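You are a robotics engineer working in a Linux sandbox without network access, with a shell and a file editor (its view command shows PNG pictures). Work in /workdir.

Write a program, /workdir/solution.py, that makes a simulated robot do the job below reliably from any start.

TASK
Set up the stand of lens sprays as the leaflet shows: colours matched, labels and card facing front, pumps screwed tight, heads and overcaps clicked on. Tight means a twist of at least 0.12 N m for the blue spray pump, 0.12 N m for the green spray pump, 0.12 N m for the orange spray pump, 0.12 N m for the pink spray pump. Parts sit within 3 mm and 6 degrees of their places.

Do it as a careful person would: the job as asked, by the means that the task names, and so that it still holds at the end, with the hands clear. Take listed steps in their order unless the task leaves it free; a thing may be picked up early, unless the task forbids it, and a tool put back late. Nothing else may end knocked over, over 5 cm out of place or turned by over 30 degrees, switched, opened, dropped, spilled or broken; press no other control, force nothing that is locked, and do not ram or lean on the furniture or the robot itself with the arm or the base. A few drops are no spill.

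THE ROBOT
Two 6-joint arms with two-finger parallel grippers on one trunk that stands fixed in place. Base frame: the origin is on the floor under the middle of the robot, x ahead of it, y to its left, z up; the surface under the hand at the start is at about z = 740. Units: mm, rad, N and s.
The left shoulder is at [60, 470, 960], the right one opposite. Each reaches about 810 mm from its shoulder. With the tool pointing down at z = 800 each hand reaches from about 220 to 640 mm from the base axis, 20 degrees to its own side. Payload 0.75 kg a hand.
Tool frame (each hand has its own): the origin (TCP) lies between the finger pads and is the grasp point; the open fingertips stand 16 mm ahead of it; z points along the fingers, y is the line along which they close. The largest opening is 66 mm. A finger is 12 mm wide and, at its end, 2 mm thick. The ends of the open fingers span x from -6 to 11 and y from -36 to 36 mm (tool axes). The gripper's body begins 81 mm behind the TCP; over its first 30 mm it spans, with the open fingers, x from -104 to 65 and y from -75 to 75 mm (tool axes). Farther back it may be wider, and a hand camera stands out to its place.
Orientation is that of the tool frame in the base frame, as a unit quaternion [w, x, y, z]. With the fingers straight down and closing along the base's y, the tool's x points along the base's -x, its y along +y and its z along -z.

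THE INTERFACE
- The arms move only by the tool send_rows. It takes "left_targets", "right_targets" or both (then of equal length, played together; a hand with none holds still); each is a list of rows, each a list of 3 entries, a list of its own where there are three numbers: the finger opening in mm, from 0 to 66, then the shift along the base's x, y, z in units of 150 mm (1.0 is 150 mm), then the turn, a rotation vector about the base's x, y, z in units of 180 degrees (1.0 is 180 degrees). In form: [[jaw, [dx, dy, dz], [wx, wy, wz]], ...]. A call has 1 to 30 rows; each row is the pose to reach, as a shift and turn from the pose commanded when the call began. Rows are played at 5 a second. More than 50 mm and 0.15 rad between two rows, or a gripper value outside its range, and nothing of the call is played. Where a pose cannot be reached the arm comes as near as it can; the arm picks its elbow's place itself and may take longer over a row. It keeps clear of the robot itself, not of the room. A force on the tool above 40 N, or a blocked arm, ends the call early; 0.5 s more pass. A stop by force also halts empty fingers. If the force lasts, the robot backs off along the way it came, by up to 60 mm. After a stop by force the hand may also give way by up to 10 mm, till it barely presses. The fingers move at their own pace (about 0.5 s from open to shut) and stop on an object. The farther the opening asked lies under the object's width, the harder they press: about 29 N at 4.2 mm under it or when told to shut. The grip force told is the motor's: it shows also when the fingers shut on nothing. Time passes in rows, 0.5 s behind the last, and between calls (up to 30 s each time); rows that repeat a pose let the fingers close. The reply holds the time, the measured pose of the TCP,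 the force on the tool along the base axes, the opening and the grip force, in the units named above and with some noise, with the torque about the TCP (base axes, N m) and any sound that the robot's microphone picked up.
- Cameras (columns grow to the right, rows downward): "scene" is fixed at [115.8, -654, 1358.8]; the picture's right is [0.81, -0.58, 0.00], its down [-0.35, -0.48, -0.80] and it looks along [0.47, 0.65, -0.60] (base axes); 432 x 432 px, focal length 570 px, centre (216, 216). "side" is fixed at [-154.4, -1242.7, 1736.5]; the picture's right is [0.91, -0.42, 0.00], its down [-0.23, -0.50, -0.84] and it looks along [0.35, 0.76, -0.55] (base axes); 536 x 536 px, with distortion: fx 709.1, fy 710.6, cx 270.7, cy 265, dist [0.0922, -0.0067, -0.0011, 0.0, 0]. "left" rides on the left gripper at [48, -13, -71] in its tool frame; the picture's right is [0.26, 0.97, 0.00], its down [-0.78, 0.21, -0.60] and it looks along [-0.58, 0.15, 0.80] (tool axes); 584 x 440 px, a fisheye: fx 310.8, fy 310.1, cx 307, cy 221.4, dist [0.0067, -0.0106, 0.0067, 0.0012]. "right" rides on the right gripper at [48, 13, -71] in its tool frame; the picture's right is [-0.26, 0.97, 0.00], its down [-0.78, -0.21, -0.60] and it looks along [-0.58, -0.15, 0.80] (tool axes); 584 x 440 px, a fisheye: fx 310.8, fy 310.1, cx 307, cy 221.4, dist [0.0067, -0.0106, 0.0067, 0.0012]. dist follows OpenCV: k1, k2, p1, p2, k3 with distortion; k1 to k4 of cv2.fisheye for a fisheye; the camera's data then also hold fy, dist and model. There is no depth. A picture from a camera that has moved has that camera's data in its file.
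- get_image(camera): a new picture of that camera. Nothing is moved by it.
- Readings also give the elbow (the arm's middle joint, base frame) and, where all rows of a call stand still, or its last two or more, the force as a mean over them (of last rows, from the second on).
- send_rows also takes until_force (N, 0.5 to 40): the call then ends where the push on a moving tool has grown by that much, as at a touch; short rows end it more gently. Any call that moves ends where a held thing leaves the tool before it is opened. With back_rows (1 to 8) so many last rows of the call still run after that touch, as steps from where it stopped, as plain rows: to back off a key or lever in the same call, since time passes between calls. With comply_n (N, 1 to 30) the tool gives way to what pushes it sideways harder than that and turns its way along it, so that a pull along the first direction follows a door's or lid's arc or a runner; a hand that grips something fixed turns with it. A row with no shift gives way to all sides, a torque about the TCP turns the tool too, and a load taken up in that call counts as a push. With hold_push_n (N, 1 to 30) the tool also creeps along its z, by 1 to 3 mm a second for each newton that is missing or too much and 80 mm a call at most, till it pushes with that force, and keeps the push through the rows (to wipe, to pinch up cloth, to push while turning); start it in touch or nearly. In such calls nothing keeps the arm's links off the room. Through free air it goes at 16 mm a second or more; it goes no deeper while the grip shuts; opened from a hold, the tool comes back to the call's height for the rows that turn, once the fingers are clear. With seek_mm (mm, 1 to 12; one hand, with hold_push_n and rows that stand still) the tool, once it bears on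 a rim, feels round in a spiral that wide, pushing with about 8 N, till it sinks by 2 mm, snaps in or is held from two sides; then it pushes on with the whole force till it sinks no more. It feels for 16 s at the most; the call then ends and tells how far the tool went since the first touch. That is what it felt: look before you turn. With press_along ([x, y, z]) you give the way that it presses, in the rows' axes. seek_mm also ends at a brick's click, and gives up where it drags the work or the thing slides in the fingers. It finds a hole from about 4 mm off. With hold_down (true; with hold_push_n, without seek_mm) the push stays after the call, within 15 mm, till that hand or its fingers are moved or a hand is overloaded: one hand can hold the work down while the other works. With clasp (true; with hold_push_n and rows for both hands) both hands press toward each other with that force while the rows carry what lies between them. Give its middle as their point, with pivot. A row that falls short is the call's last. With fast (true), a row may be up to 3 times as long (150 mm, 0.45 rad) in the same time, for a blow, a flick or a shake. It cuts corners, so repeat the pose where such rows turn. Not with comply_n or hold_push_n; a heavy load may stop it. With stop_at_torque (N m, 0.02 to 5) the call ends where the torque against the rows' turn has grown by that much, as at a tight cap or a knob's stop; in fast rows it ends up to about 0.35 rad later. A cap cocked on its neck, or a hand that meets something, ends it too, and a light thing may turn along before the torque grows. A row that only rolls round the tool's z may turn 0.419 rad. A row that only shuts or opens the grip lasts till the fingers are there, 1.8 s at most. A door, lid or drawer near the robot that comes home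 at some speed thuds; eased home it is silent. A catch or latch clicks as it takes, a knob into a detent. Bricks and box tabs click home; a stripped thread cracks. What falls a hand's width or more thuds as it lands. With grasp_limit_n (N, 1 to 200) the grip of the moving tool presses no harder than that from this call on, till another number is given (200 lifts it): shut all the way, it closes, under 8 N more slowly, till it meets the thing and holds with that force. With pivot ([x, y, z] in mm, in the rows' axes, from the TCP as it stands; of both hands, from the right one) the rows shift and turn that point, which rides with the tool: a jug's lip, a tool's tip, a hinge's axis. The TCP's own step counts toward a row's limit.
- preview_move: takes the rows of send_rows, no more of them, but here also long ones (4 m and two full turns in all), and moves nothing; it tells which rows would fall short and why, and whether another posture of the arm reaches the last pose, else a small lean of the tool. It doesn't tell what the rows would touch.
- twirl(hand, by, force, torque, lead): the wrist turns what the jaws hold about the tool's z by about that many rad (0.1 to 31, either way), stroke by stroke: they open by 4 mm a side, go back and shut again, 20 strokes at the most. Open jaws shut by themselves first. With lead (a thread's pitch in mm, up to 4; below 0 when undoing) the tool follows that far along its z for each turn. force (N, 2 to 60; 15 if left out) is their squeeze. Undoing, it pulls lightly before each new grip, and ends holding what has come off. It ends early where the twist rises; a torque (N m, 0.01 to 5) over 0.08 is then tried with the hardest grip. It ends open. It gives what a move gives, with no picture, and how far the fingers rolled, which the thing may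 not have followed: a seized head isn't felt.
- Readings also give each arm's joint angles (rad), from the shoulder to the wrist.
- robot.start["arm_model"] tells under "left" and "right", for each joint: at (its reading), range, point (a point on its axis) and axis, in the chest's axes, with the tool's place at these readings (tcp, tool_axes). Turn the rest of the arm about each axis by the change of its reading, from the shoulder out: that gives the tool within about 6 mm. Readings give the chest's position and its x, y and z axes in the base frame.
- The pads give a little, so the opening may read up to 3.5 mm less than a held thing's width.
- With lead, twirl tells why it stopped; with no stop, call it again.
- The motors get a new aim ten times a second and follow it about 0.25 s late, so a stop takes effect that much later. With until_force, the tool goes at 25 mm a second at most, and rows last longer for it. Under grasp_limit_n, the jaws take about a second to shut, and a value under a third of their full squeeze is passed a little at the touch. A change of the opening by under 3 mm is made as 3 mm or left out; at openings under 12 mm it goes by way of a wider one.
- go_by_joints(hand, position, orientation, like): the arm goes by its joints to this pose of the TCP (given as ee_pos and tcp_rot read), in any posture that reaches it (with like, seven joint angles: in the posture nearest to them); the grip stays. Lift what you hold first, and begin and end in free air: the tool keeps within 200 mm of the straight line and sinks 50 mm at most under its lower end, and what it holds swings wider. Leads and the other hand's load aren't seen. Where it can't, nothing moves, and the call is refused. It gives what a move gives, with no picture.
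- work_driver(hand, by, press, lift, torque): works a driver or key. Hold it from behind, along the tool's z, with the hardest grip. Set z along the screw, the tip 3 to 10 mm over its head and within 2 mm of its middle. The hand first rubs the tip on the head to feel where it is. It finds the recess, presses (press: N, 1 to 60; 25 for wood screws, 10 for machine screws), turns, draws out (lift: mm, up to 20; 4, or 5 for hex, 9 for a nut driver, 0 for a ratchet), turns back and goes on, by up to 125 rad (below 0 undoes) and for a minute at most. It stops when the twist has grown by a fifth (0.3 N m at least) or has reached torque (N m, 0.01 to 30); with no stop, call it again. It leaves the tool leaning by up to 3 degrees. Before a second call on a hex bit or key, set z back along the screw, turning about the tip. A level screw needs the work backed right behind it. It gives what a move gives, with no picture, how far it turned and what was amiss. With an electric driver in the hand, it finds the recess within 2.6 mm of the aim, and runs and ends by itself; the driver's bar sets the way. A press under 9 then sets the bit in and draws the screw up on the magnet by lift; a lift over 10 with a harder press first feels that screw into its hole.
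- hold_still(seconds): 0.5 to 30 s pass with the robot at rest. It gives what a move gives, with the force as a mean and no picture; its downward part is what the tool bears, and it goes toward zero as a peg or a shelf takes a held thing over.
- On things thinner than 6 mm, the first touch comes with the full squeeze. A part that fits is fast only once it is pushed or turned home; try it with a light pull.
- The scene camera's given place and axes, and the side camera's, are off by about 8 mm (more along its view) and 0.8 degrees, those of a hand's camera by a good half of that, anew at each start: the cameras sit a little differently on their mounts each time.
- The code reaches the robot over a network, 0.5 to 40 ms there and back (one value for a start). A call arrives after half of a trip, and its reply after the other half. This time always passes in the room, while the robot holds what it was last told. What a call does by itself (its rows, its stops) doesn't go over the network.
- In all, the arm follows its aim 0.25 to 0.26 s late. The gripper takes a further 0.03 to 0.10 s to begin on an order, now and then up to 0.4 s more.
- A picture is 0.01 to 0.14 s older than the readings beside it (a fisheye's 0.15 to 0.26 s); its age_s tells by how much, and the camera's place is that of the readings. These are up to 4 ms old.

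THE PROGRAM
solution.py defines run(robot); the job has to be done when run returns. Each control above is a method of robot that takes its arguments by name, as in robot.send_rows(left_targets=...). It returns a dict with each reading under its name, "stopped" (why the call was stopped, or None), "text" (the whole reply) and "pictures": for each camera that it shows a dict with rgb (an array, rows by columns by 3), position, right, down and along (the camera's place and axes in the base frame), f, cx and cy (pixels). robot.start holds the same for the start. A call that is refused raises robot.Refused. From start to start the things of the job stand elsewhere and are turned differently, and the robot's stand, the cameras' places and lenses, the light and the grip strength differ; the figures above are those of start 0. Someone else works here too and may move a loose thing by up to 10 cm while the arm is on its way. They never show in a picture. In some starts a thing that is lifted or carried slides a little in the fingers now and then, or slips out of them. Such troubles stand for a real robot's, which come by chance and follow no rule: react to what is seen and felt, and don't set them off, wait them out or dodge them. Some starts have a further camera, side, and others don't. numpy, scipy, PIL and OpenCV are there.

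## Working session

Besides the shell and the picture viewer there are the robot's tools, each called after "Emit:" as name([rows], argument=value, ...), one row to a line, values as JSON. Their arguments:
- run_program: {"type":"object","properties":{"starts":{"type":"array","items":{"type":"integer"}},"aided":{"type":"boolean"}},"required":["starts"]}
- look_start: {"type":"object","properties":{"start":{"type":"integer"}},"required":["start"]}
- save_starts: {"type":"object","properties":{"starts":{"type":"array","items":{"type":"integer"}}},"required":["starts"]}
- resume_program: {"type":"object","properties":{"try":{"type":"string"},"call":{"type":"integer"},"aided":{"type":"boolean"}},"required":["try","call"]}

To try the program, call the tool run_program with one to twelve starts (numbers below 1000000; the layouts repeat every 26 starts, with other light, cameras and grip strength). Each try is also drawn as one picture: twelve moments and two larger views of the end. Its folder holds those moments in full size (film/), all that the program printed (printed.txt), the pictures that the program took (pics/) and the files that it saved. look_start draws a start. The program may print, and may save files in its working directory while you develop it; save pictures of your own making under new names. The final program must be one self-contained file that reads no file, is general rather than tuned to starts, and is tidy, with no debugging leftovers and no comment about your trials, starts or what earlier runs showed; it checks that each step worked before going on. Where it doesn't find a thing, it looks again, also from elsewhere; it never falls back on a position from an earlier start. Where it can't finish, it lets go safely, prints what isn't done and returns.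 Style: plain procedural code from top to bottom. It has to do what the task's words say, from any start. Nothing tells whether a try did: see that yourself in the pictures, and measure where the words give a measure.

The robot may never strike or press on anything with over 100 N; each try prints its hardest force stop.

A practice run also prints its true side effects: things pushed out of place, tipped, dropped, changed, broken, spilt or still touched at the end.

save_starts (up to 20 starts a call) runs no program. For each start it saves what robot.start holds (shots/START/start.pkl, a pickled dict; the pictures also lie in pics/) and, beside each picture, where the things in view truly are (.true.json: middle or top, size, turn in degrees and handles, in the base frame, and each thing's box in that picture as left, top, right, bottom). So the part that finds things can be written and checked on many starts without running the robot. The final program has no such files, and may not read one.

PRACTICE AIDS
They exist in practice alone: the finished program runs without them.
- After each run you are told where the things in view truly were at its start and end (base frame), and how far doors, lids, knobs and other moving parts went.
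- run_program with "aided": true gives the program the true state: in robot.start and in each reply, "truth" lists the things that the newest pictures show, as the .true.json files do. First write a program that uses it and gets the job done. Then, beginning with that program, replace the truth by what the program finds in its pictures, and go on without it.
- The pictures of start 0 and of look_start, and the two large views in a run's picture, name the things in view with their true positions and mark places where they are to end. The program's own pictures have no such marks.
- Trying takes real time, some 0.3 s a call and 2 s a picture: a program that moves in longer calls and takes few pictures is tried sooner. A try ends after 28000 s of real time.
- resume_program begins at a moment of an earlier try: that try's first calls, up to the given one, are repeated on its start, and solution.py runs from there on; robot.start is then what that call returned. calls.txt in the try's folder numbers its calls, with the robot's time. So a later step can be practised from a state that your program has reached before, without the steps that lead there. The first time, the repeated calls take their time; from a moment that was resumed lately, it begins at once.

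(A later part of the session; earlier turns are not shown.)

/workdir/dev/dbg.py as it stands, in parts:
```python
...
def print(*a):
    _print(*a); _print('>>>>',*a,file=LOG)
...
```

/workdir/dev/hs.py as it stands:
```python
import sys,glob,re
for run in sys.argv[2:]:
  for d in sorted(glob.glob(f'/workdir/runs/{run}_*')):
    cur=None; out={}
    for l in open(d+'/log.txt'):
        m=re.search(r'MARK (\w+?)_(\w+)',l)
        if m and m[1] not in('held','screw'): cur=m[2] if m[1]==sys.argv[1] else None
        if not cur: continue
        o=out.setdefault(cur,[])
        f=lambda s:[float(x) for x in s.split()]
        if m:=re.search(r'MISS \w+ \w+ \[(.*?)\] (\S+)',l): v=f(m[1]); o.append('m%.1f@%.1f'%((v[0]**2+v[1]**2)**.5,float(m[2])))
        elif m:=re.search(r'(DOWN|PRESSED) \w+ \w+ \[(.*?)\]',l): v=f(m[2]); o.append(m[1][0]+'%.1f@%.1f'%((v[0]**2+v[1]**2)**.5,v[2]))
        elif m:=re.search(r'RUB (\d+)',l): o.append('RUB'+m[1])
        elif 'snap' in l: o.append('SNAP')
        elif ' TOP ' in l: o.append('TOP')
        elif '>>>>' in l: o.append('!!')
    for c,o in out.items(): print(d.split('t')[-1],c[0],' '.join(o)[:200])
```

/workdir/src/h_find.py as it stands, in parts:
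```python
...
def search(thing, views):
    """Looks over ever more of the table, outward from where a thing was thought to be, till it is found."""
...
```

View /tmp/m.png

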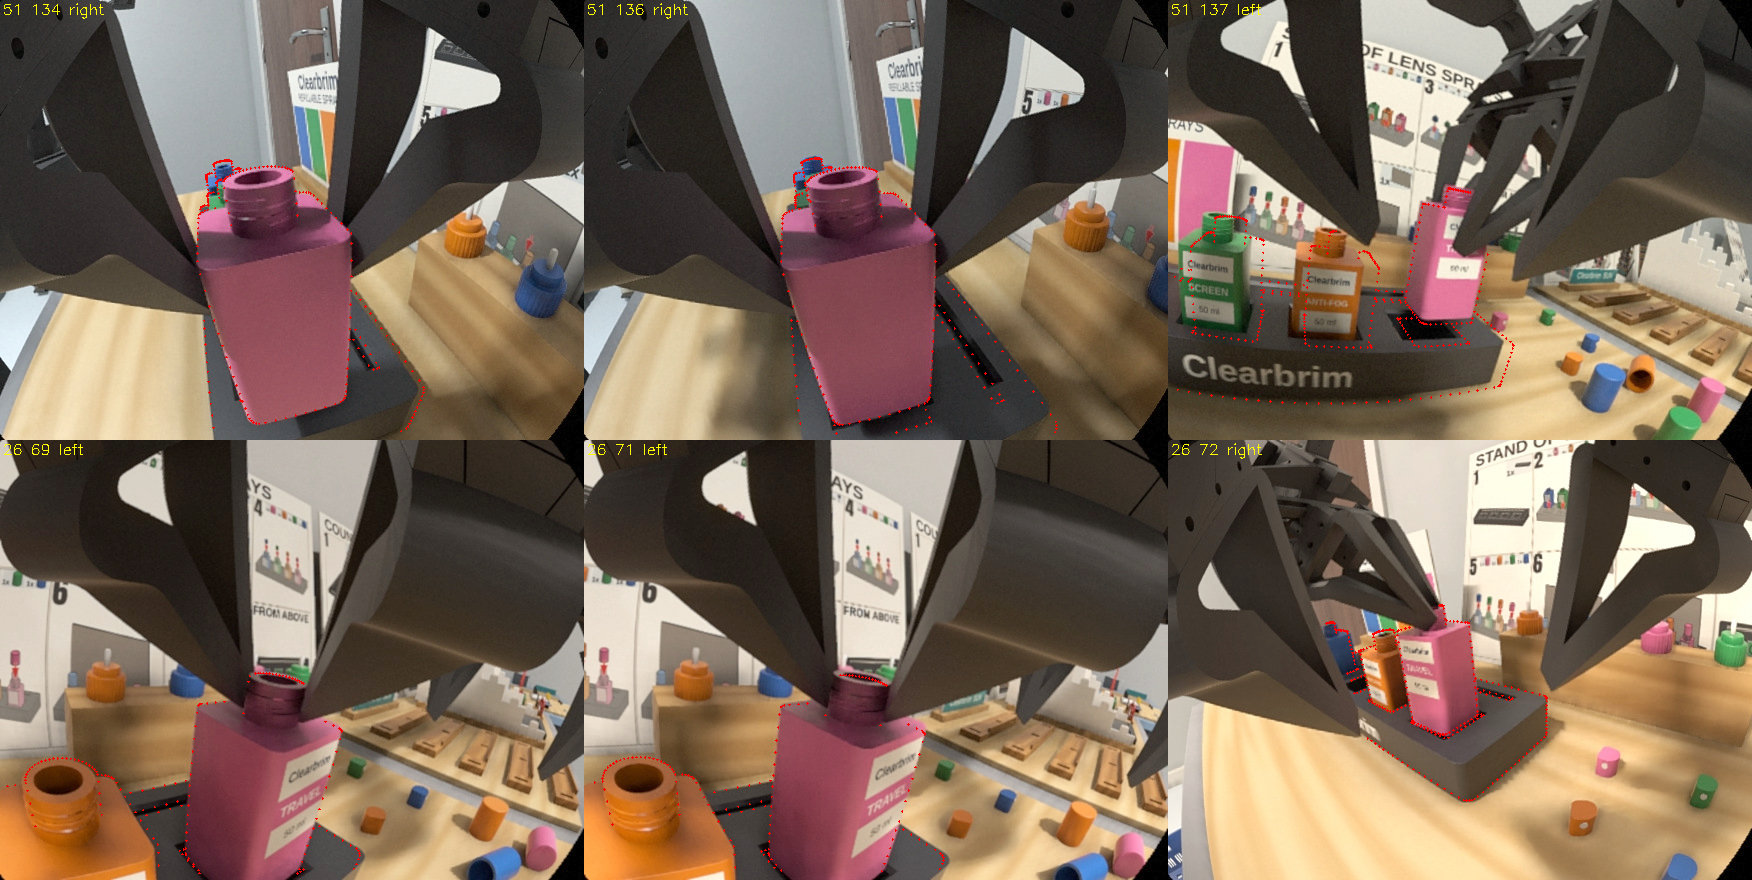

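```bash
cd /workdir && cat > /tmp/a.py <<'E'
import glob,re,numpy as np,collections
np.set_printoptions(precision=2,suppress=True,linewidth=200)
H=collections.defaultdict(list); R=collections.defaultdict(list); C=collections.defaultdict(list)
for d in sorted(glob.glob('/workdir/runs/024_*')):
    L=open(d+'/log.txt').read().split('\n'); last=[]
    for l in L:
        if m:=re.search(r'(\d+) held fit (?:\w+ )?(\w+) \[(.*?)\]',l): H[m[2]].append((max(map(float,m[3].split())),d[-2:]+':'+m[1]))
        if m:=re.search(r'(\d+) RESULT \w+ (\w+) .*\[(.*?)\]$',l): R[m[2]].append((max(map(float,m[3].split())),d[-2:]+':'+m[1]))
        if m:=re.search(r'(\d+) rest fit (\w+ \w+) ([\d.]+)',l): last.append((int(m[1]),m[2],float(m[3])))
        if (' width ' in l or ' press ' in l) and last:
            n,name,q=last[-1]; p=[x for x in last if x[0]==n-1 and x[1]==name]
            if p and name.split()[1]!='0': C[name.split()[1]+('P' if 'press' in l else '')].append((round(q/p[-1][2],2),d[-2:]+':%d'%n))
            last=[]
for T in (H,R,C):
    print()
    for k,v in T.items(): print(k,len(v),np.percentile([x[0] for x in v],[10,50]),' '.join('%.2f@%s'%x for x in sorted(v)[:14]))
E
python3 /tmp/a.py;  python3 dev/hs.py head 024 | cut -c1-150
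```

```text
bottle 341 [0.39 0.51] 0.16@51:144 0.20@51:146 0.20@51:148 0.23@51:150 0.23@51:154 0.23@51:166 0.23@51:173 0.24@51:156 0.24@51:158 0.24@51:162 0.24@51:168 0.24@51:175 0.25@51:181 0.25@51:183
card 393 [0.32 0.39] 0.00@26:437 0.00@26:94 0.00@36:471 0.00@38:418 0.00@44:86 0.00@46:434 0.00@46:83 0.00@47:86 0.00@49:427 0.00@49:82 0.11@51:510 0.15@41:555 0.15@51:506 0.20@51:487
pump 339 [0.39 0.49] 0.30@36:212 0.31@45:99 0.32@45:97 0.33@44:216 0.34@36:210 0.34@44:220 0.34@45:101 0.34@46:257 0.34@47:181 0.34@49:211 0.34@51:328 0.35@46:187 0.35@47:215 0.36@32:121
head 294 [0.42 0.55] 0.14@41:312 0.14@41:315 0.20@41:319 0.22@41:309 0.24@41:317 0.28@44:285 0.28@44:290 0.30@41:321 0.32@41:323 0.33@32:289 0.34@35:224 0.35@51:355 0.36@35:233 0.36@49:288
cap 260 [0.33 0.47] 0.21@36:322 0.21@51:404 0.23@35:307 0.25@49:350 0.26@36:404 0.26@41:505 0.27@32:390 0.27@38:300 0.27@41:394 0.27@47:375 0.28@47:373 0.29@35:376 0.29@36:359 0.29@46:383

bottle 47 [0.52 0.63] 0.36@44:68 0.43@36:83 0.51@26:91 0.51@35:88 0.52@26:140 0.52@44:136 0.52@45:67 0.54@26:58 0.54@32:79 0.54@35:69 0.55@35:52 0.57@35:37 0.57@41:42 0.58@36:66
pump 93 [0.41 0.49] 0.28@36:216 0.32@38:154 0.33@26:254 0.34@38:217 0.36@51:301 0.37@36:234 0.37@49:176 0.39@49:255 0.40@47:283 0.41@35:220 0.41@46:244 0.41@49:271 0.41@51:335 0.42@41:138
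head 51 [0.44 0.59] 0.19@41:326 0.23@41:372 0.24@41:377 0.37@51:393 0.43@45:306 0.44@44:328 0.44@46:353 0.50@35:291 0.51@38:275 0.51@49:325 0.53@32:341 0.53@46:339 0.53@49:339 0.54@35:266
cap 98 [0.4  0.53] 0.20@41:446 0.20@41:451 0.20@41:456 0.20@41:468 0.25@41:441 0.26@41:463 0.26@41:473 0.37@47:416 0.38@32:417 0.39@51:465 0.41@44:401 0.43@38:346 0.43@38:351 0.44@46:426

bottle 67 [0.86 0.95] 0.63@51:206 0.82@41:45 0.83@32:25 0.85@44:39 0.85@44:96 0.85@46:91 0.85@47:33 0.86@46:68 0.86@47:97 0.86@51:36 0.86@51:82 0.86@51:90 0.87@36:54 0.87@45:55
pump 48 [0.8  0.92] 0.75@46:138 0.75@46:210 0.76@45:179 0.77@32:105 0.79@45:85 0.80@32:153 0.83@26:143 0.83@26:206 0.85@36:103 0.85@36:200 0.85@41:141 0.88@36:135 0.88@41:98 0.88@44:139
head 62 [0.88 0.97] 0.49@26:281 0.50@47:286 0.52@46:282 0.87@35:269 0.87@46:308 0.88@35:223 0.88@47:293 0.89@46:294 0.90@41:257 0.91@32:344 0.91@35:253 0.92@26:340 0.92@51:354 0.93@41:267
pumpP 47 [0.95 1.15] 0.74@35:234 0.89@38:287 0.93@38:245 0.94@47:348 0.95@45:290 0.95@47:362 0.96@38:273 0.98@32:325 0.98@38:259 1.00@26:335 1.00@41:292 1.00@41:308 1.00@46:337 1.00@49:323
cap 55 [0.89 0.97] 0.86@32:382 0.86@51:443 0.87@41:380 0.87@46:356 0.89@36:398 0.89@46:375 0.90@49:405 0.92@35:349 0.92@44:371 0.92@47:367 0.92@51:449 0.93@49:380 0.94@26:359 0.95@26:354
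capP 50 [0.92 0.97] 0.86@41:449 0.89@41:511 0.89@46:410 0.91@41:454 0.92@47:440 0.92@49:423 0.93@35:334 0.93@45:383 0.93@47:381 0.94@32:415 0.94@32:434 0.95@32:396 0.95@35:382 0.95@38:306
headP 5 [0.77 0.96] 0.65@41:333 0.96@41:370 0.96@41:375 1.06@35:294 1.08@35:289
26 b !! m0.8@10.4 D0.2@5.7 RUB9 D0.4@2.6 SNAP
26 g m1.7@7.9 m0.4@8.6 D0.9@4.3 SNAP
26 o m0.1@9.8 D0.3@5.5 SNAP
26 p m0.1@9.9 D0.6@4.8 SNAP
32 b !! m0.4@7.7 D0.4@5.0 SNAP
32 g m0.3@6.5 D0.3@5.3 SNAP
32 o m0.7@9.9 D0.6@4.5 SNAP
32 p m1.2@11.9 D0.3@5.3 SNAP
35 b m1.4@10.8 D0.6@5.6 RUB23 D0.4@3.8 SNAP
35 g m0.1@6.6 D0.2@2.4 SNAP
35 o m1.1@8.2 D0.3@5.7 RUB16 D0.3@4.0 SNAP
35 p m1.5@7.9 m2.4@8.3 m0.5@6.0 D0.8@4.9 P0.7@-5.4 TOP TOP SNAP
36 b m0.3@8.6 D0.4@5.2 SNAP
36 g m0.7@8.7 D0.2@4.7 SNAP
36 o m1.0@7.2 D2.4@6.7 RUB23 D2.1@7.0 m1.6@8.9 m2.3@8.2 m2.9@8.3 m0.4@6.8 D0.3@6.4 RUB6 D0.4@3.9 SNAP
36 p m0.7@9.8 D0.2@4.4 SNAP
38 b m0.5@10.3 D0.5@5.1 SNAP
38 g m0.2@6.4 D0.3@5.1 SNAP
38 o m0.4@7.2 D1.3@4.3 SNAP
38 p m0.3@7.0 D0.5@5.5 SNAP
41 b m0.2@8.2 D0.1@5.8 RUB11 D0.5@3.3 SNAP
41 g m0.4@7.1 D0.2@5.1 SNAP
41 o m0.5@5.9 D0.2@6.0 RUB23 D2.8@5.5 P3.6@-3.9 m0.9@6.5 !! m0.5@8.4 D1.5@-2.0 P0.6@-5.3 TOP !! TOP !! !! TOP TOP
41 p m0.7@13.1 D0.1@5.1 SNAP
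44 b m0.4@10.4 D0.3@5.5 SNAP
44 g m0.5@6.6 D0.2@4.4 SNAP
44 o m0.6@6.1 D1.3@5.0 SNAP
44 p m0.6@9.1 D0.5@5.8 RUB11 D0.1@2.7 SNAP
45 b m2.5@10.6 m0.8@9.6 D0.8@4.4 SNAP
45 g m0.4@11.0 D0.4@5.9 RUB3 D0.6@4.3 SNAP
45 o m0.6@8.5 D2.0@3.9 SNAP
45 p m0.1@8.8 D0.8@4.9 SNAP
46 b !! m0.6@10.1 D0.7@4.3 SNAP
46 g m0.5@7.5 D0.3@5.5 SNAP
46 o m0.7@8.4 D0.5@4.7 SNAP
46 p m0.5@8.2 D0.1@4.8 SNAP
47 b !! m0.7@10.7 D1.0@6.0 RUB9 D0.5@4.5 SNAP
47 g m1.2@10.8 D0.5@5.5 SNAP
47 o m0.9@8.3 D1.1@6.6 RUB23 D6.0@6.3 m1.3@9.5 D2.8@6.8 RUB23 D2.5@6.5 m2.1@9.2 m0.5@7.7 D0.4@5.3 SNAP
47 p m0.7@9.7 D0.4@4.6 SNAP
49 b m0.5@9.4 D0.5@5.1 SNAP
49 g m1.5@9.2 D2.2@3.2 SNAP
49 o m1.5@10.9 D0.7@6.6 RUB21 D0.4@3.2 SNAP
49 p m0.7@9.3 D0.9@4.7 SNAP
51 b m0.7@6.7 D0.3@4.5 SNAP
51 g m0.2@8.0 D0.9@5.5 SNAP
51 o m0.9@9.1 D0.2@6.4 RUB14 SNAP
```

```bash
cd /workdir && wc src/*.py && cat src/b_move.py
```

```text
   139    718   5050 src/a_arm.py
   222   1416  10491 src/b_move.py
   169   1015   8919 src/c_cam.py
   140    941   6982 src/d_shape.py
   151   1224   9356 src/e_see.py
   153   1144   8482 src/f_plan.py
   153   1245   8688 src/g_grasp.py
   338   2211  17011 src/h_find.py
   410   2599  20862 src/i_ops.py
   349   2002  16440 src/j_job.py
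    58    221   2144 src/k_run.py
  2282  14736 114425 total
# ---------------------------------------------------------------- moving the soft arms
# Joint angles here are true ones: the reading plus the calibrated offset. The motors' aim
# lies beyond them by the sag under gravity, the friction and a bias that is learnt on the way.

FRICTION = np.array([0.0012, 0.012, 0.005, 0.0035, 0.005, 0.003])
STIFFNESS = np.array([400.0, 250, 220, 150, 100, 20]) * 1000


def call(name, **arguments):
    try:
        reply = getattr(STATE["robot"], name)(**arguments)
    except STATE["robot"].Refused as refusal:
        raise Failed(f"{name} was refused: {refusal}")
    if "left_ee_pos" in reply:
        STATE["reading"] = reply
    heard = reply["text"].partition("heard:")[2]
    STATE["snaps"] = max(STATE["snaps"] + ("snap" in heard) - ("pop" in heard), 0)
    return reply


def read_arm(hand, reading):
    """Joint angles and tool pose as the motors report them."""
    q = np.array(reading[hand + "_joint angles"], float)[[0, 1, 3, 4, 5, 6]]
    return q, pose(reading[hand + "_ee_pos"], forward(hand, q)[:3, :3])


def joints(hand):
    return read_arm(hand, STATE["reading"])[0] + STATE["offset"][hand]


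def tool_pose(hand, reading=None):
    q, tool = read_arm(hand, reading or STATE["reading"])
    return moved(forward(hand, q + STATE["offset"][hand]), tool[:3, 3] - forward(hand, q)[:3, 3])


def opening(hand):
    return STATE["reading"][hand + "_grip_width"]


def sag(hand, q):
    tool, _, axes = linkage(hand, q)
    lever = axes @ np.cross(tool[:3, 2], -UP)
    fore = np.cos(q[1] + q[2] - np.pi / 2)
    return np.array([0, 16 * (np.sin(q[1] + ELBOW_BEND) + 0.6 * fore + 0.15 * lever[1]),
                     7 * (fore + 0.25 * lever[2]), 10 * lever[3], 6 * lever[4], 0]) / 1000


def play(hand, aims, jaw=None, pace=30.0, rest=0, **options):
    """Takes the motors' aim through joint angles, at so many mm a row."""
    if jaw is not None:
        STATE["jaw"][hand] = float(np.clip(jaw, 0, 66))
    path = [STATE["aim"][hand]]
    for aim in np.clip(np.reshape(aims, (-1, 6)), *JOINT_STOPS):
        line = np.linspace(path[-1], aim, 9)
        tools = forward(hand, line)
        turns = norm(rotvec(tools[1:, :3, :3] @ tools[:-1, :3, :3].swapaxes(1, 2)))
        rows = max(8 * norm(np.diff(tools[:, :3, 3], axis=0)).max() / pace, 8 * turns.max() / 0.14,
                   np.abs(aim - path[-1]).max() / 0.2, 1)
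        path += list(np.linspace(path[-1], aim, int(np.ceil(rows)) + 1)[1:])
    path = path[1:] + [path[-1]] * rest
    for part in np.array_split(np.array(path), (len(path) + 23) // 24):
        begin, tools = forward(hand, STATE["aim"][hand]), forward(hand, part)
        shifts = (tools[:, :3, 3] - begin[:3, 3]) / 150
        turns = rotvec(tools[:, :3, :3] @ begin[:3, :3].T) / np.pi
        rows = [[STATE["jaw"][hand], s.tolist(), t.tolist()] for s, t in zip(shifts, turns)]
        reply = call("send_rows", **{hand + "_targets": rows}, **options)
        if reply["stopped"] or "out of reach" in reply["text"]:
            resume(hand)
            raise Failed(f"the {hand} arm was stopped: {reply['stopped'] or 'out of reach'}")
        STATE["aim"][hand] = part[-1]


def resume(hand):
    """Gives the motors a known aim, at the place where the arm is."""
    q = joints(hand)
    STATE["aim"][hand], STATE["drag"][hand], STATE["known"][hand] = q - STATE["offset"][hand], np.zeros(6), False
    aim = np.clip(STATE["aim"][hand] - sag(hand, q) + STATE["bias"][hand], *JOINT_STOPS)
    tool = forward(hand, aim)
    call("go_by_joints", hand=hand, position=tool[:3, 3].tolist(),
         orientation=np.roll(Rotation.from_matrix(tool[:3, :3]).as_quat(), 1).tolist(),
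         like=np.insert(aim, 2, 0).tolist())
    STATE["aim"][hand], STATE["known"][hand] = aim, True


def drive(hand, path, force=None, point=None, **options):
    """Goes through true joint angles; with a force, the arm leans on a point with it."""
    aims, last, drag = [], joints(hand), STATE["drag"][hand]
    for q in path:
        drag = np.where(np.abs(q - last) > 0.0012, np.sign(q - last), drag)
        aim = q - STATE["offset"][hand] - sag(hand, q) + FRICTION * drag + STATE["bias"][hand]
        if force is not None:
            aim = aim + jacobian(hand, q, point)[:3].T @ force / STIFFNESS
        aims.append(aim)
        last = q
    STATE["drag"][hand] = drag
    play(hand, aims, **options)


def learn_bias(hand):
    """After a move in free air: what the aim holds beyond sag and friction."""
    q = joints(hand)
    bias = STATE["aim"][hand] - q + STATE["offset"][hand] + sag(hand, q) - FRICTION * STATE["drag"][hand]
    STATE["bias"][hand] = np.clip(bias, -0.035, 0.035)


def line_to(hand, goal, step=12.0):
    """Joint angles along the straight way to a tool pose."""
    begin = tool_pose(hand)
    shift, twist = goal[:3, 3] - begin[:3, 3], rotvec(goal[:3, :3] @ begin[:3, :3].T)
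    share = np.linspace(0, 1, int(max(norm(shift) / step, norm(twist) / 0.1)) + 2)[1:, None]
    tools = pose(begin[:3, 3] + share * shift, spin(share * twist) @ begin[:3, :3])
    path = np.clip(solve_joints(hand, tools), *(JOINT_STOPS + STATE["offset"][hand]))
    if norm((forward(hand, path) - tools)[:, :3, 3]).max() > 15 or path[:, 4].min() < 0.05:
        raise Failed(f"the {hand} arm cannot reach along its way")
    return path


def slide(hand, goal, step=12.0, **options):
    drive(hand, line_to(hand, goal, step), **options)
    learn_bias(hand)


def miss_at(hand, goal, spot, height=None):
    """How far a spot of the tool, and the tool's turn, are off a goal once the shoulder has swung it to a height."""
    tool = tool_pose(hand)
    miss = np.r_[apply(tool, spot) - apply(goal, spot), rotvec(tool[:3, :3] @ goal[:3, :3].T)]
    swing = jacobian(hand, joints(hand), apply(tool, spot))[:, 1]
    return miss if height is None else miss + swing * (height - miss[2]) / swing[2]


def nudge(hand, change, sinking):
    """Changes the motors' aim a little, and by the friction where a light joint turns back or the shoulder begins to sink."""
    drag = np.where(np.abs(change) > (0.0003, np.inf, np.inf, 0.0008, 0.0008, 0.003), np.sign(change), STATE["drag"][hand])
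    drag[1] = 1 if sinking else drag[1]
    aim = STATE["aim"][hand] + change + 0.7 * FRICTION * (drag - STATE["drag"][hand])
    STATE["drag"][hand] = drag
    play(hand, [aim], pace=4)


def steer(hand, spot, miss, drop, follow):
    """One small step: the shoulder drops, the other joints follow by their own measure, the light ones undo a miss."""
    slopes, light = jacobian(hand, joints(hand), apply(tool_pose(hand), spot)), [0, 3, 4, 5]
    weight, change = np.r_[3, 3, 0.5, np.full(3, 70.0)], np.zeros(6)
    part = slopes[:, light] * weight[:, None]
    change[light] = -np.linalg.solve(part.T @ part + 150 * np.eye(4), part.T @ (miss * weight * (1, 1, 0, 1, 1, 1)))
    whole = slopes * np.repeat([1, 300], 3)[:, None]
    plumb = np.linalg.solve(whole.T @ whole + np.diag([0, 0, 2500, 0, 0, 0]), -whole[2])
    change += plumb * follow
    change[1] -= (drop + follow * slopes[2] @ plumb) / slopes[2, 1]
    nudge(hand, change, drop)


def descend(hand, goal, spot, entry=0.0, lowest=0.0, step=4.0, within=0.45):
    """Lowers a spot of the tool along the plumb line through its goal, steering it to the entry.

    It bears on something when it lags more than the sticky shoulder usually makes it.
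    Returns the height over the goal at which it ends.
    """
    lag, usual, waited, hover = 0.0, None, 0, max(entry + 2, lowest)
    level = height = miss_at(hand, goal, spot)[2]
    trace = []
    for _ in range(60):
        near, guided = entry - 1.5 < height < entry + 5, height < entry - 0.5
        miss = miss_at(hand, goal, spot, entry if near else level)
        astray = not guided and norm(miss[:2]) > within
        wait = astray and height < hover + 1.5 and waited < 7
        bears = lag - (4.0 if usual is None else usual) > (4.5 if height < entry + 2 else 15)
        if bears or STATE["snaps"] or (height < lowest + 0.8 and not wait):
            break
        drop = 0 if wait else min(step, height - (hover if height > hover + 1.5 else lowest))
        follow, level = (0, entry) if near else (level - height + drop / 2, height - drop / 2)
        steer(hand, spot, 0.8 * miss * astray, drop, follow)
        sunk = height - miss_at(hand, goal, spot)[2]
        if drop and sunk > max(0.4 * drop, 0.9):
            usual = max(lag, lag + drop - sunk, -np.inf if usual is None else usual)
        lag, waited, height = lag + (drop - sunk) * (drop > 0), waited + wait, height - sunk
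        trace.append("(%.1f)%.1f/%.1f" % (norm(miss[:2]), drop, sunk))
    note("    desc", " ".join(trace), miss[:2], round(height, 1), "STOP" * bool(bears))
    return height


def rub(hand, goal, spot):
    """Moves a spot that bears on a rim round its goal in a growing spiral, till it sinks."""
    height = miss_at(hand, goal, spot)[2]
    trace = []
    for step in range(24):
        aside = turn(2, step * 50 * DEG)[:, 0] * (0.8 + 0.12 * step)
        steer(hand, spot, 0.8 * miss_at(hand, moved(goal, aside), spot), 0.2, 0)
        trace.append("%.1f,%.1f,%.1f" % tuple(miss_at(hand, goal, spot)[:3]))
        if miss_at(hand, goal, spot)[2] < height - 1.5:
            break
    note("    RUB", step, round(height, 1), " ".join(trace), STATE["reading"][hand + "_wrist_force"])


def lift(hand, height):
    """Draws the hand straight up, unless its load snaps on; no joint is sent on ahead of those that stick."""
    begin = tool_pose(hand)
    drive(hand, line_to(hand, moved(begin, 4 * UP)), pace=4)
    for _ in range(int(height / 5) + 7):
        risen = (tool_pose(hand) - begin)[2, 3]
        note("   lift", (tool_pose(hand) - begin)[:3, 3], rotvec(tool_pose(hand)[:3, :3] @ begin[:3, :3].T) / DEG)
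        if STATE["snaps"]:
            return
        if risen > height - 3:
            return learn_bias(hand)
        play(hand, [STATE["aim"][hand] + 0.85 * (solve_joints(hand, moved(begin, (risen + 7) * UP)) - joints(hand))], pace=4)
    raise Failed(f"the {hand} hand's load is stuck")


def set_jaw(hand, jaw, **options):
    play(hand, [], jaw=jaw, rest=3, **options)


def take_over(robot):
    STATE.update(robot=robot, reading=robot.start, things={}, lens={}, known={}, snaps=0)
    for name in ("offset", "mount", "aim", "drag", "bias"):
        STATE[name] = {hand: np.zeros(6) for hand in HANDS}
    STATE["jaw"] = {hand: 66.0 for hand in HANDS}
    for hand in HANDS:
        resume(hand)
```

```bash
cd /workdir && cat src/i_ops.py
```

```text
# ---------------------------------------------------------------- taking and setting down

GRIP = {"bottle": 20, "pump": 20, "head": 200, "cap": 200, "card": 200}
# narrow places on a thing's way down: its height over the seat there, the height on the thing of the
# part that has to enter, the height to go on to, and how low and how near the middle it is once through
GATES = {"bottle": [(20, 0, -5, 5, 4)], "pump": [(62, -50, 15, 57, 7), (12, 0, -1, 9, 3.5)],
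         "head": [(6.9, 0, -2, 5.6, 4)], "cap": [(22.2, 0, 3, 11, 5)]}


def fit_resting(thing, views, wide=4.0, high=1.5):
    """Measures where a thing rests; what it sits on is measured first, with all things on it at their seats."""
    if thing.get("base"):
        fit_resting(thing["base"], views, *((1.0, 0.7) if thing["base"].get("base") else (3.0, 2.0)))
    elif thing["kind"] == "stand":
        thing["pose"] = moved(thing["pose"], 0.3 * (the("mat")["pose"] - thing["pose"])[2, 3] * UP)
        for rider in riders(thing):
            rider["pose"] = rider["base"]["pose"] @ rider["seat"]
    b = thing["pose"]
    lean, yaw = 0.02 * (thing["kind"] == "card"), (0.04 if thing["kind"] in HOLDS else 0.006) * wide * has_heading(thing)
    quality = fit(thing, views, [wide, wide, high, lean, lean, yaw], max(2 * wide, 3))
    note("rest fit", name_of(thing), quality, thing["pose"][:3, 3] - b[:3, 3], rotvec(thing["pose"][:3, :3] @ b[:3, :3].T)[2] / DEG)
    return quality


def has_slipped_out(thing):
    return opening(thing["hand"]) < thing["width"] - max(1.2, 0.2 * thing["width"])


def fit_held(thing, views):
    """Measures how a thing sits in the fingers, which it may have slid or rolled in."""
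    if has_slipped_out(thing):
        raise Failed(f"the {name_of(thing)} has slipped out")
    swivel = 0.07 * (thing["kind"] in ("head", "bottle") and thing["width"] < 20)
    near, far = ([1.5, 0.4, 1.5, 0.02, 0.05, 0.02], 4), ([4, 0.4, 4, 0.02, 0.2, 0.02], 10)
    if thing["kind"] == "card":
        near, far = ([1.5, 1.5, 1.5, 0.012, 0.015, 0.012], 4), ([8, 3, 8, 0.03, 0.08, 0.03], 22)
    begin, trials, pad = thing["pose"], [], PAD + (0, 0, 8)
    rolls = [begin @ pose(rot=turn(2, angle)) for angle in (0.25, -0.25, 0.5, -0.5, 0.8, -0.8) if swivel]
    pivots = [pose(pad, turn(1, angle)) @ pose(-pad) @ begin for angle in (0.15, -0.15, 0.3, -0.3) if thing["kind"] == "card"]
    for search, frame in [(near, begin), (far, begin)] + [(near, roll) for roll in rolls] + [(far, pivot) for pivot in pivots]:
        thing["pose"] = frame
        trials.append((fit(thing, views, *search, swivel) * (0.82 if trials else 1), thing["pose"]))
        if trials[-1][0] > 0.56:
            break
    quality, thing["pose"] = max(trials, key=lambda trial: trial[0])
    note("held fit", name_of(thing), np.array([trial[0] for trial in trials]), thing["pose"][:3, 3] - begin[:3, 3], rotvec(thing["pose"][:3, :3] @ begin[:3, :3].T) / DEG)
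    return quality


def grip(hand, force):
    play(hand, [], jaw=0, rest=7, grasp_limit_n=force)
    return opening(hand)


def is_free(hand, tool, jaw=None, margin=8.0):
    return joint_room(hand, tool) > 0 and clearance(hand, tool[None], jaw)[0] > margin


def close_in(hand, thing, grasp, jaw):
    """Brings the open fingers round a thing, and measures its place on the way."""
    begin, views, is_card = place_of(thing), [], thing["kind"] == "card"
    tool = begin @ grasp
    if is_card:
        stops = [moved(backed_off(tool, 2), -aside * begin[:3, 0]) for aside in (80, 40)] + [backed_off(tool, 1.2)]
    else:
        stops = [backed_off(tool, 2.5), backed_off(tool, 1.2)]
    for stop in [stop for stop in stops if is_free(hand, stop, jaw, 3)] or [backed_off(tool)]:
        travel(hand, moved(stop, (place_of(thing) - begin)[:3, 3]), jaw=jaw)
        views.append(look(hand))
        if (fit_held if thing.get("hand") else fit_resting)(thing, views if is_card else views[-1:]) < 0.18:
            raise Failed(f"the {name_of(thing)} is not where it was")
    slide(hand, moved(backed_off(place_of(thing) @ grasp, 0.3), 8 * UP), pace=12, rest=1)
    if not is_card:
        fit_resting(thing, [views[-1], look(hand)], 2)
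    slide(hand, moved(place_of(thing) @ grasp, 4 * UP), pace=6)
    descend(hand, place_of(thing) @ grasp, PAD + (0, 0, 10), within=0.8)


def take(thing, plan):
    """Grips a thing as planned; from the other hand, if that one holds it."""
    hand, kind, giver, askew = plan["hand"], thing["kind"], thing.get("hand"), plan["askew"]
    if not giver:
        park(OTHER[hand])
    close_in(hand, thing, plan["take"], plan["width"] + (32 if askew else 26 if kind == "card" else 12))
    in_hand, home = inverse(tool_pose(hand)) @ place_of(thing), place_of(thing)
    if askew and not is_upright(thing):
        lever = home[:3, 2] * np.clip(3 * (plan["spot"] - SHAPES[kind][0]["middle"])[2], -28, 28)
        drive(hand, line_to(hand, moved(tool_pose(hand), np.sin(askew) * np.cross(UP, turn(2, askew) @ lever)), 3), pace=3)
    width = grip(hand, 12 if askew and kind == "card" else GRIP[kind])
    note("width", width, STATE["reading"][hand + "_gripper_force"])
    if not max(plan["width"] - 4, 1) < width < plan["width"] + 2.5 + (45 if kind == "card" else 12) * abs(askew):
        raise Failed(f"the fingers did not close on the {name_of(thing)}")
    thing.update(pose=in_hand, hand=hand, base=None, home=home, depth=0.0, ready=False, width=min(width, plan["width"] - 1))
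    centre_in_hand(thing, plan)
    if giver:
        withdraw(giver, 30)
    else:
        lift(hand, LIFT[kind])
    if kind != "card":
        fit_held(thing, [look(hand)])
    elif askew:
        while opening(hand) > 5 and (place_of(thing) - home)[2, 3] < 70:
            lift(hand, 20)
        note("width", opening(hand), grip(hand, GRIP[kind]))
        fit_held(thing, watch(OTHER[hand], apply(place_of(thing), [60 * UP, 150 * UP]), [thing], toward=FRONT + 0.5 * UP, away=270))


def centre_in_hand(thing, plan):
    """The closing fingers centre a thing between them and square it to their faces."""
    nominal, now = inverse(plan["grasp"]), thing["pose"]
    contact = apply(plan["grasp"], PAD + (0, 0, 8))
    rot = turn(1, rotvec(now[:3, :3] @ nominal[:3, :3].T)[1]) @ nominal[:3, :3]
    thing["pose"] = pose(apply(now, contact) * (1, 0, 1) + (0, PAD[1], 0) - rot @ contact, rot)


def withdraw(hand, jaw):
    """Opens the fingers and backs off as far as there is room."""
    set_jaw(hand, jaw)
    for tool in [backed_off(tool_pose(hand), share) for share in (1.3, 1, 0.6)] + [moved(tool_pose(hand), 25 * UP)]:
        if joint_room(hand, tool) > -0.05:
            return slide(hand, tool, pace=8, rest=1)


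def make_room(hand):
    """Parks the other hand, if it is empty and can get away."""
    try:
        if not load_of(OTHER[hand]):
            park(OTHER[hand])
    except Failed as trouble:
        print(trouble)


def let_go(thing, base=None):
    hand = thing["hand"]
    if base:
        make_room(hand)
    drive(hand, [joints(hand)], pace=4)
    thing.update(pose=place_of(thing), hand=None)
    if base:
        seat_on(thing, base, inverse(base["pose"]) @ thing["pose"])
    withdraw(hand, thing["width"] + (22 if thing["kind"] == "card" else 12))
    return hand


def tool_for(thing, goal, height=0.0):
    return moved(goal @ inverse(thing["pose"]), height * UP)


def best_goal(thing, goals, height=20.0):
    """Of several goals for a held thing, the one that its hand reaches best; a head faces as nearly to the front as it can."""
    hand, tools = thing["hand"], tool_for(thing, np.reshape(goals, (-1, 4, 4)))
    room = np.minimum(joint_room(hand, tools), joint_room(hand, moved(tools, height * UP)))
    gap = np.full(len(tools), -np.inf)
    if (room > -0.08).any():
        gap[room > -0.08] = clearance(hand, tools[room > -0.08], opening(hand) + 10, loaded=False, alone=True)
    if not (gap > -2).any():
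        raise Failed(f"the {name_of(thing)} cannot be brought to its place as it is held")
    reach, facing = solve_joints(hand, tools)[:, 2], np.array(goals)[:, 0, 0] * (thing["kind"] == "head")
    return goals[np.argmax(np.minimum(gap, 4) + 8 * np.minimum(room, 0.3) + 3 * np.minimum(reach, 1.2) + 60 * facing * (room > 0))]


def set_down(thing, goal, depth=0.0):
    """Sets a held thing down on the mat, or into a hole of some depth."""
    hand = thing["hand"]
    make_room(hand)
    travel(hand, tool_for(thing, goal, depth + 22))
    fit_held(thing, [look(hand)])
    slide(hand, tool_for(thing, goal, depth + 9), pace=6)
    descend(hand, tool_for(thing, goal), apply(thing["pose"], -depth * UP), depth or 4, -6, 3, 0.6 if depth else 2)
    let_go(thing)
    thing["pose"] = pose(thing["pose"][:3, 3], goal[:3, :3])
    if fit_resting(thing, [look(hand)], 3, 2) < 0.2:
        thing["sure"] = False


def line_up(thing, base, seat, rot, height):
    """Brings a held thing right over its seat on a base, as the hand's camera sees both."""
    hand = thing["hand"]
    above = tool_for(thing, pose(apply(base["pose"], seat), rot), height + 15)
    back = moved(above, 6 * UP - 28 * unit(above[:3, 2] * (1, 1, 0)))
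    travel(hand, back if is_free(hand, back, margin=3) else moved(above, 10 * UP))
    views = [look(hand)]
    fit_held(thing, views)
    fit_resting(base, views, *((1, 1) if base.get("base") else (3, 2)))
    goal = best_goal(thing, [pose(apply(base["pose"], seat), rot)], height)
    slide(hand, tool_for(thing, goal, height + 15), pace=10, rest=1)
    return goal


def stand_by(thing, base, point, sinking):
    """Brings the free hand's camera to the side of a held thing; tells whether it sees a point from there."""
    hand, watcher = thing["hand"], OTHER[thing["hand"]]
    tool = tool_pose(hand)
    across = tool[:3, 1] * np.sign(tool[:3, 1] @ (shoulder(watcher) - point))
    return not load_of(watcher) and watch(watcher, np.array([point, point + 10 * UP]), [thing, base],
                                          [{"eye": tool @ STATE["lens"][hand]["mount"]}], across + 0.5 * UP, 130, sinking) != []


def seen_goal(thing, base, seat, rot, tip, watched):
    """A held thing's goal as its hand's camera shows it; a look from the side sets it along that line of sight."""
    view, slack = look(thing["hand"]), (1, 1) if base.get("base") else (2, 2)
    if fit_held(thing, [view]) < 0.12:
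        raise Failed(f"the {name_of(thing)} is not seen in the hand")
    if fit_resting(base, [view], *slack) < 0.15 and best_views(base, [view]):
        raise Failed(f"the {name_of(base)} is not where it was")
    goal, point = pose(apply(base["pose"], seat), rot), apply(place_of(thing), tip)
    sight = unit(point - view["eye"][:3, 3])
    if watched:
        side, poses = look(OTHER[thing["hand"]]), [(other, other["pose"]) for other in STATE["things"].values()]
        quality = fit_resting(base, [side], *slack)
        point = point + apply(base["pose"], seat) - goal[:3, 3] + thing["depth"] * sight
        thing["pose"] = moved(thing["pose"], (point - apply(place_of(thing), tip)) @ tool_pose(thing["hand"])[:3, :3])
        quality = min(quality, fit(thing, [side], [2, 2, 2, 0.015, 0.015, 0.015], 6))
        shift, other_sight = apply(place_of(thing), tip) - point, unit(point - side["eye"][:3, 3])
        for other, frame in poses:
            other["pose"] = frame
        across = sight - (sight @ other_sight) * other_sight
        thing["depth"] += (shift @ across) / (across @ across + 0.05) * (quality > 0.28)
        note("  side", quality, shift, "angle", np.arccos(sight @ other_sight) / DEG, "depth", thing["depth"],
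             "rest", shift @ unit(np.cross(sight, other_sight)))
    return moved(goal, -thing["depth"] * sight)


def press(hand, limit):
    """Leans down with the fingertips by steps of a few newtons, up to a force or till a snap is heard, and eases off."""
    begin = apply(tool_pose(hand), FINGERTIP)
    for _ in range(16):
        force = np.array(STATE["reading"][hand + "_wrist_force"])
        if STATE["snaps"] or force[2] > limit - 1 or norm(force) > 35 or norm(apply(tool_pose(hand), FINGERTIP) - begin) > 12:
            break
        push = jacobian(hand, joints(hand), begin)[:3].T @ (-(3.5 if norm(force) < 27 else 1.8) * UP) / STIFFNESS
        play(hand, [STATE["aim"][hand] + push], pace=3, rest=2)
        note("   press", apply(tool_pose(hand), FINGERTIP) - begin, STATE["reading"][hand + "_mean force"])
    drive(hand, [joints(hand)], pace=6)
    return force[2]


def pass_gate(thing, base, seat, goal, gate, watched, aside):
    """Centres a held thing just over a gate and lowers it; returns its goal and whether it got through."""
    hand, (entry, tip, lowest, passed, near) = thing["hand"], gate
    for _ in range(5):
        descend(hand, tool_for(thing, moved(goal, aside)), apply(thing["pose"], tip * UP), entry, entry + 3.5)
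        goal = seen_goal(thing, base, seat, goal[:3, :3], tip * UP, watched)
        miss = miss_at(hand, tool_for(thing, moved(goal, aside)), apply(thing["pose"], tip * UP), entry)
        note("  MISS", name_of(thing), miss[:2], (place_of(thing) - goal)[2, 3], miss[3:] / DEG)
        if norm(miss[3:]) > 3.5 * DEG or norm(miss[:2]) > 5:
            lift(hand, 9)
            slide(hand, tool_for(thing, best_goal(thing, [goal], entry), entry + 12), pace=8)
        elif norm(miss[:2]) < 1.5 or (place_of(thing) - goal)[2, 3] < entry - 1:
            break
    for rubbed in (False, True):
        height = descend(hand, tool_for(thing, moved(goal, aside)), apply(thing["pose"], tip * UP), entry, lowest, min(entry / 3, 4))
        if STATE["snaps"]:
            return goal, True
        if height > lowest + 1 or thing["kind"] in ("head", "cap"):
            goal = seen_goal(thing, base, seat, goal[:3, :3], tip * UP, watched)
        miss = (place_of(thing) - goal)[:3, 3]
        note("  DOWN", name_of(thing), miss, STATE["reading"][hand + "_wrist_force"])
        if miss[2] < passed and norm(miss[:2]) < near:
            return goal, thing["kind"] != "head" or takes_stem(thing, base, goal, watched)
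        if not rubbed and not tip and miss[2] > entry - 5:
            rub(hand, tool_for(thing, goal), thing["pose"][:3, 3])
    return goal, False


def takes_stem(head, pump, goal, watched):
    """Presses a held head; tells whether it snaps on or is at least well down the stem."""
    press(head["hand"], 26)
    if STATE["snaps"]:
        return True
    miss = (place_of(head) - seen_goal(head, pump, SEATS["head"], goal[:3, :3], 0 * UP, watched))[:3, 3]
    note("PRESSED", name_of(head), miss)
    return miss[2] < 3.6 and norm(miss[:2]) < 2


def insert(thing, base, seat, rot):
    """Lowers a held thing through its gates to a seat on a base; where it bears on a rim, it is lifted and tried anew."""
    hand, gates = thing["hand"], GATES[thing["kind"]]
    goal = line_up(thing, base, seat, rot, gates[0][0])
    watched = stand_by(thing, base, goal[:3, 3] + gates[-1][0] * UP, gates[0][0] + 15)
    note("WATCHED", watched)
    goal = seen_goal(thing, base, seat, goal[:3, :3], gates[0][1] * UP, watched)
    ahead = unit(tool_pose(hand)[:3, 2] * (1, 1, 0))
    for gate in gates:
        for along, across in ((0, 0), (0, 0), (1, 0), (-1, 0), (0, 1), (0, -1)):
            goal, through = pass_gate(thing, base, seat, goal, gate, watched, along * ahead + across * np.cross(UP, ahead))
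            if through or not draw_out(thing, gate[0] + 8 - (place_of(thing) - goal)[2, 3]):
                break
            slide(hand, tool_for(thing, goal, gate[0] + 11), pace=6)
        else:
            raise Failed(f"the {name_of(thing)} does not go into its place")


def pick_up(thing, goals):
    """Takes a thing in a grasp that suits one of its goals; where none does, it is set down on the way."""
    for stops in range(6):
        if thing.get("hand") and thing["ready"]:
            return
        if not thing["sure"]:
            inspect(thing)
        stations = way_stations(thing)
        if thing["sure"]:
            plan = plan_move(thing, goals, stations, makeshift=(6 if stops else 16) * (thing["kind"] == "head"))
        else:
            plan = plan_move(thing, [frame for frame in stations if norm(rotvec(frame[:3, :3] @ thing["pose"][:3, :3].T)) > 1])
        if plan is None:
            raise Failed(f"no way is found to move the {name_of(thing)}")
        note("PLAN", name_of(thing), STATE["dbg"])
        take(thing, plan)
        thing["ready"] = plan["last"] and thing["sure"]
        if not thing["ready"]:
            set_down(thing, plan["goal"])
    raise Failed(f"the {name_of(thing)} could not be taken the right way round")


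# ---------------------------------------------------------------- mishaps

def base_under(load):
    """The bottle or the pump on which a held part belongs, if the part is right over it."""
    base = STATE["things"].get(("bottle" if load["kind"] == "pump" else "pump", load["colour"]))
    if load["kind"] in SEATS and base and (np.abs(place_of(load)[:3, 3] - apply(base["pose"], SEATS[load["kind"]])) < (10, 10, 24)).all():
        return base
    return None


def has_come_along(bottle, shift, view):
    """Whether a picture shows a bottle shifted rather than at rest."""
    rest, qualities = bottle["pose"], []
    for frame in (moved(rest, shift), rest):
        put(bottle, frame)
        qualities.append(fit(bottle, [view], [1, 1, 1, 0.02, 0.02, 0.02], 3))
    put(bottle, rest)
    note("ALONG", np.array(qualities), shift)
    return qualities[0] > qualities[1] + 0.08


def draw_out(load, height):
    """Lifts a held thing and tells whether it came free; if its bottle comes along, both are let down again."""
    hand, begin, engaged = load["hand"], place_of(load), base_under(load)
    if not STATE["snaps"]:
        lift(hand, 12 if engaged else max(height, 6))
    shift = (place_of(load) - begin)[:3, 3]
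    if STATE["snaps"] or (engaged and has_come_along(the("bottle", load["colour"]), shift, look(hand))):
        drive(hand, line_to(hand, tool_for(load, begin), 3), pace=3)
        return False
    if height > shift[2] + 5:
        lift(hand, height - shift[2])
    return True


def put_aside(load):
    """Sets a held thing down where it can be taken anew: a pump in its rack, anything else on the mat."""
    if load["kind"] == "pump" and load["home"][2, 2] > 0.9:
        return set_down(load, best_goal(load, turned(load["home"], 15), LIFT["pump"]), 50)
    rot = place_of(load)[:3, :3]
    try:
        goal = best_goal(load, [moved(station, up * UP) for station in way_stations(load) for up in (0, 4)])
    except Failed:
        goal = best_goal(load, [resting(load["kind"], spot + 10 * UP, turn(2, yaw * DEG) @ rot)
                                for spot in free_spots(load) for yaw in range(0, 360, 30)])
    set_down(load, goal)


def recover(keep):
    """Frees the hands after a mishap; the card stays held, and if asked, so does a part that is held right."""
    for hand in sorted(HANDS, key=lambda hand: load_of(hand) is None):
        load = load_of(hand)
        if load and has_slipped_out(load):
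            base = base_under(load)
            load.update(pose=place_of(load), hand=None, sure=False)
            if base:
                seat_on(load, base, pose(SEATS[load["kind"]] + 3 * UP))
            elif load["kind"] != "card":
                load["pose"] = moved(load["pose"], (MAT_TOP + 15 - middle_of(load)[2]) * UP)
                STATE["things"].pop((load["kind"], load["colour"]))
        elif load:
            points, base = apply(place_of(load), outer_points(load)), base_under(load)
            height = next((up for up in range(0, 100, 8) if gaps(points + up * UP, 0, (load,)).min() > 5), 0)
            if height and not draw_out(load, height + 6):
                let_go(load, base)
        if not load_of(hand) and clearance(hand, tool_pose(hand)[None], alone=True)[0] < 10:
            withdraw(hand, max(opening(hand) + 12, STATE["jaw"][hand]))
    for load in filter(None, map(load_of, HANDS)):
        if load["kind"] != "card" and not (keep and load["ready"]):
            put_aside(load)
    check_stand()


def attempt(step, thing, tries=4):
    """Does a step on a thing, if need be several times; tells whether it worked."""
    STATE["snaps"], worked = thing.get("snaps", 0), False
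    for left in range(tries)[::-1]:
        try:
            step(thing)
            worked = True
            break
        except Failed as trouble:
            print(f"{name_of(thing)}: {trouble}")
            note("TROUBLE", step.__name__, BASE[0] + len(TEXTS))
        for _ in range(3):
            try:
                recover(left % 2 == 1)
                break
            except Failed as trouble:
                print(f"while freeing the hands: {trouble}")
        thing["sure"] = bool(thing.get("hand"))
    thing["snaps"], STATE["snaps"] = STATE["snaps"], 0
    return worked
```

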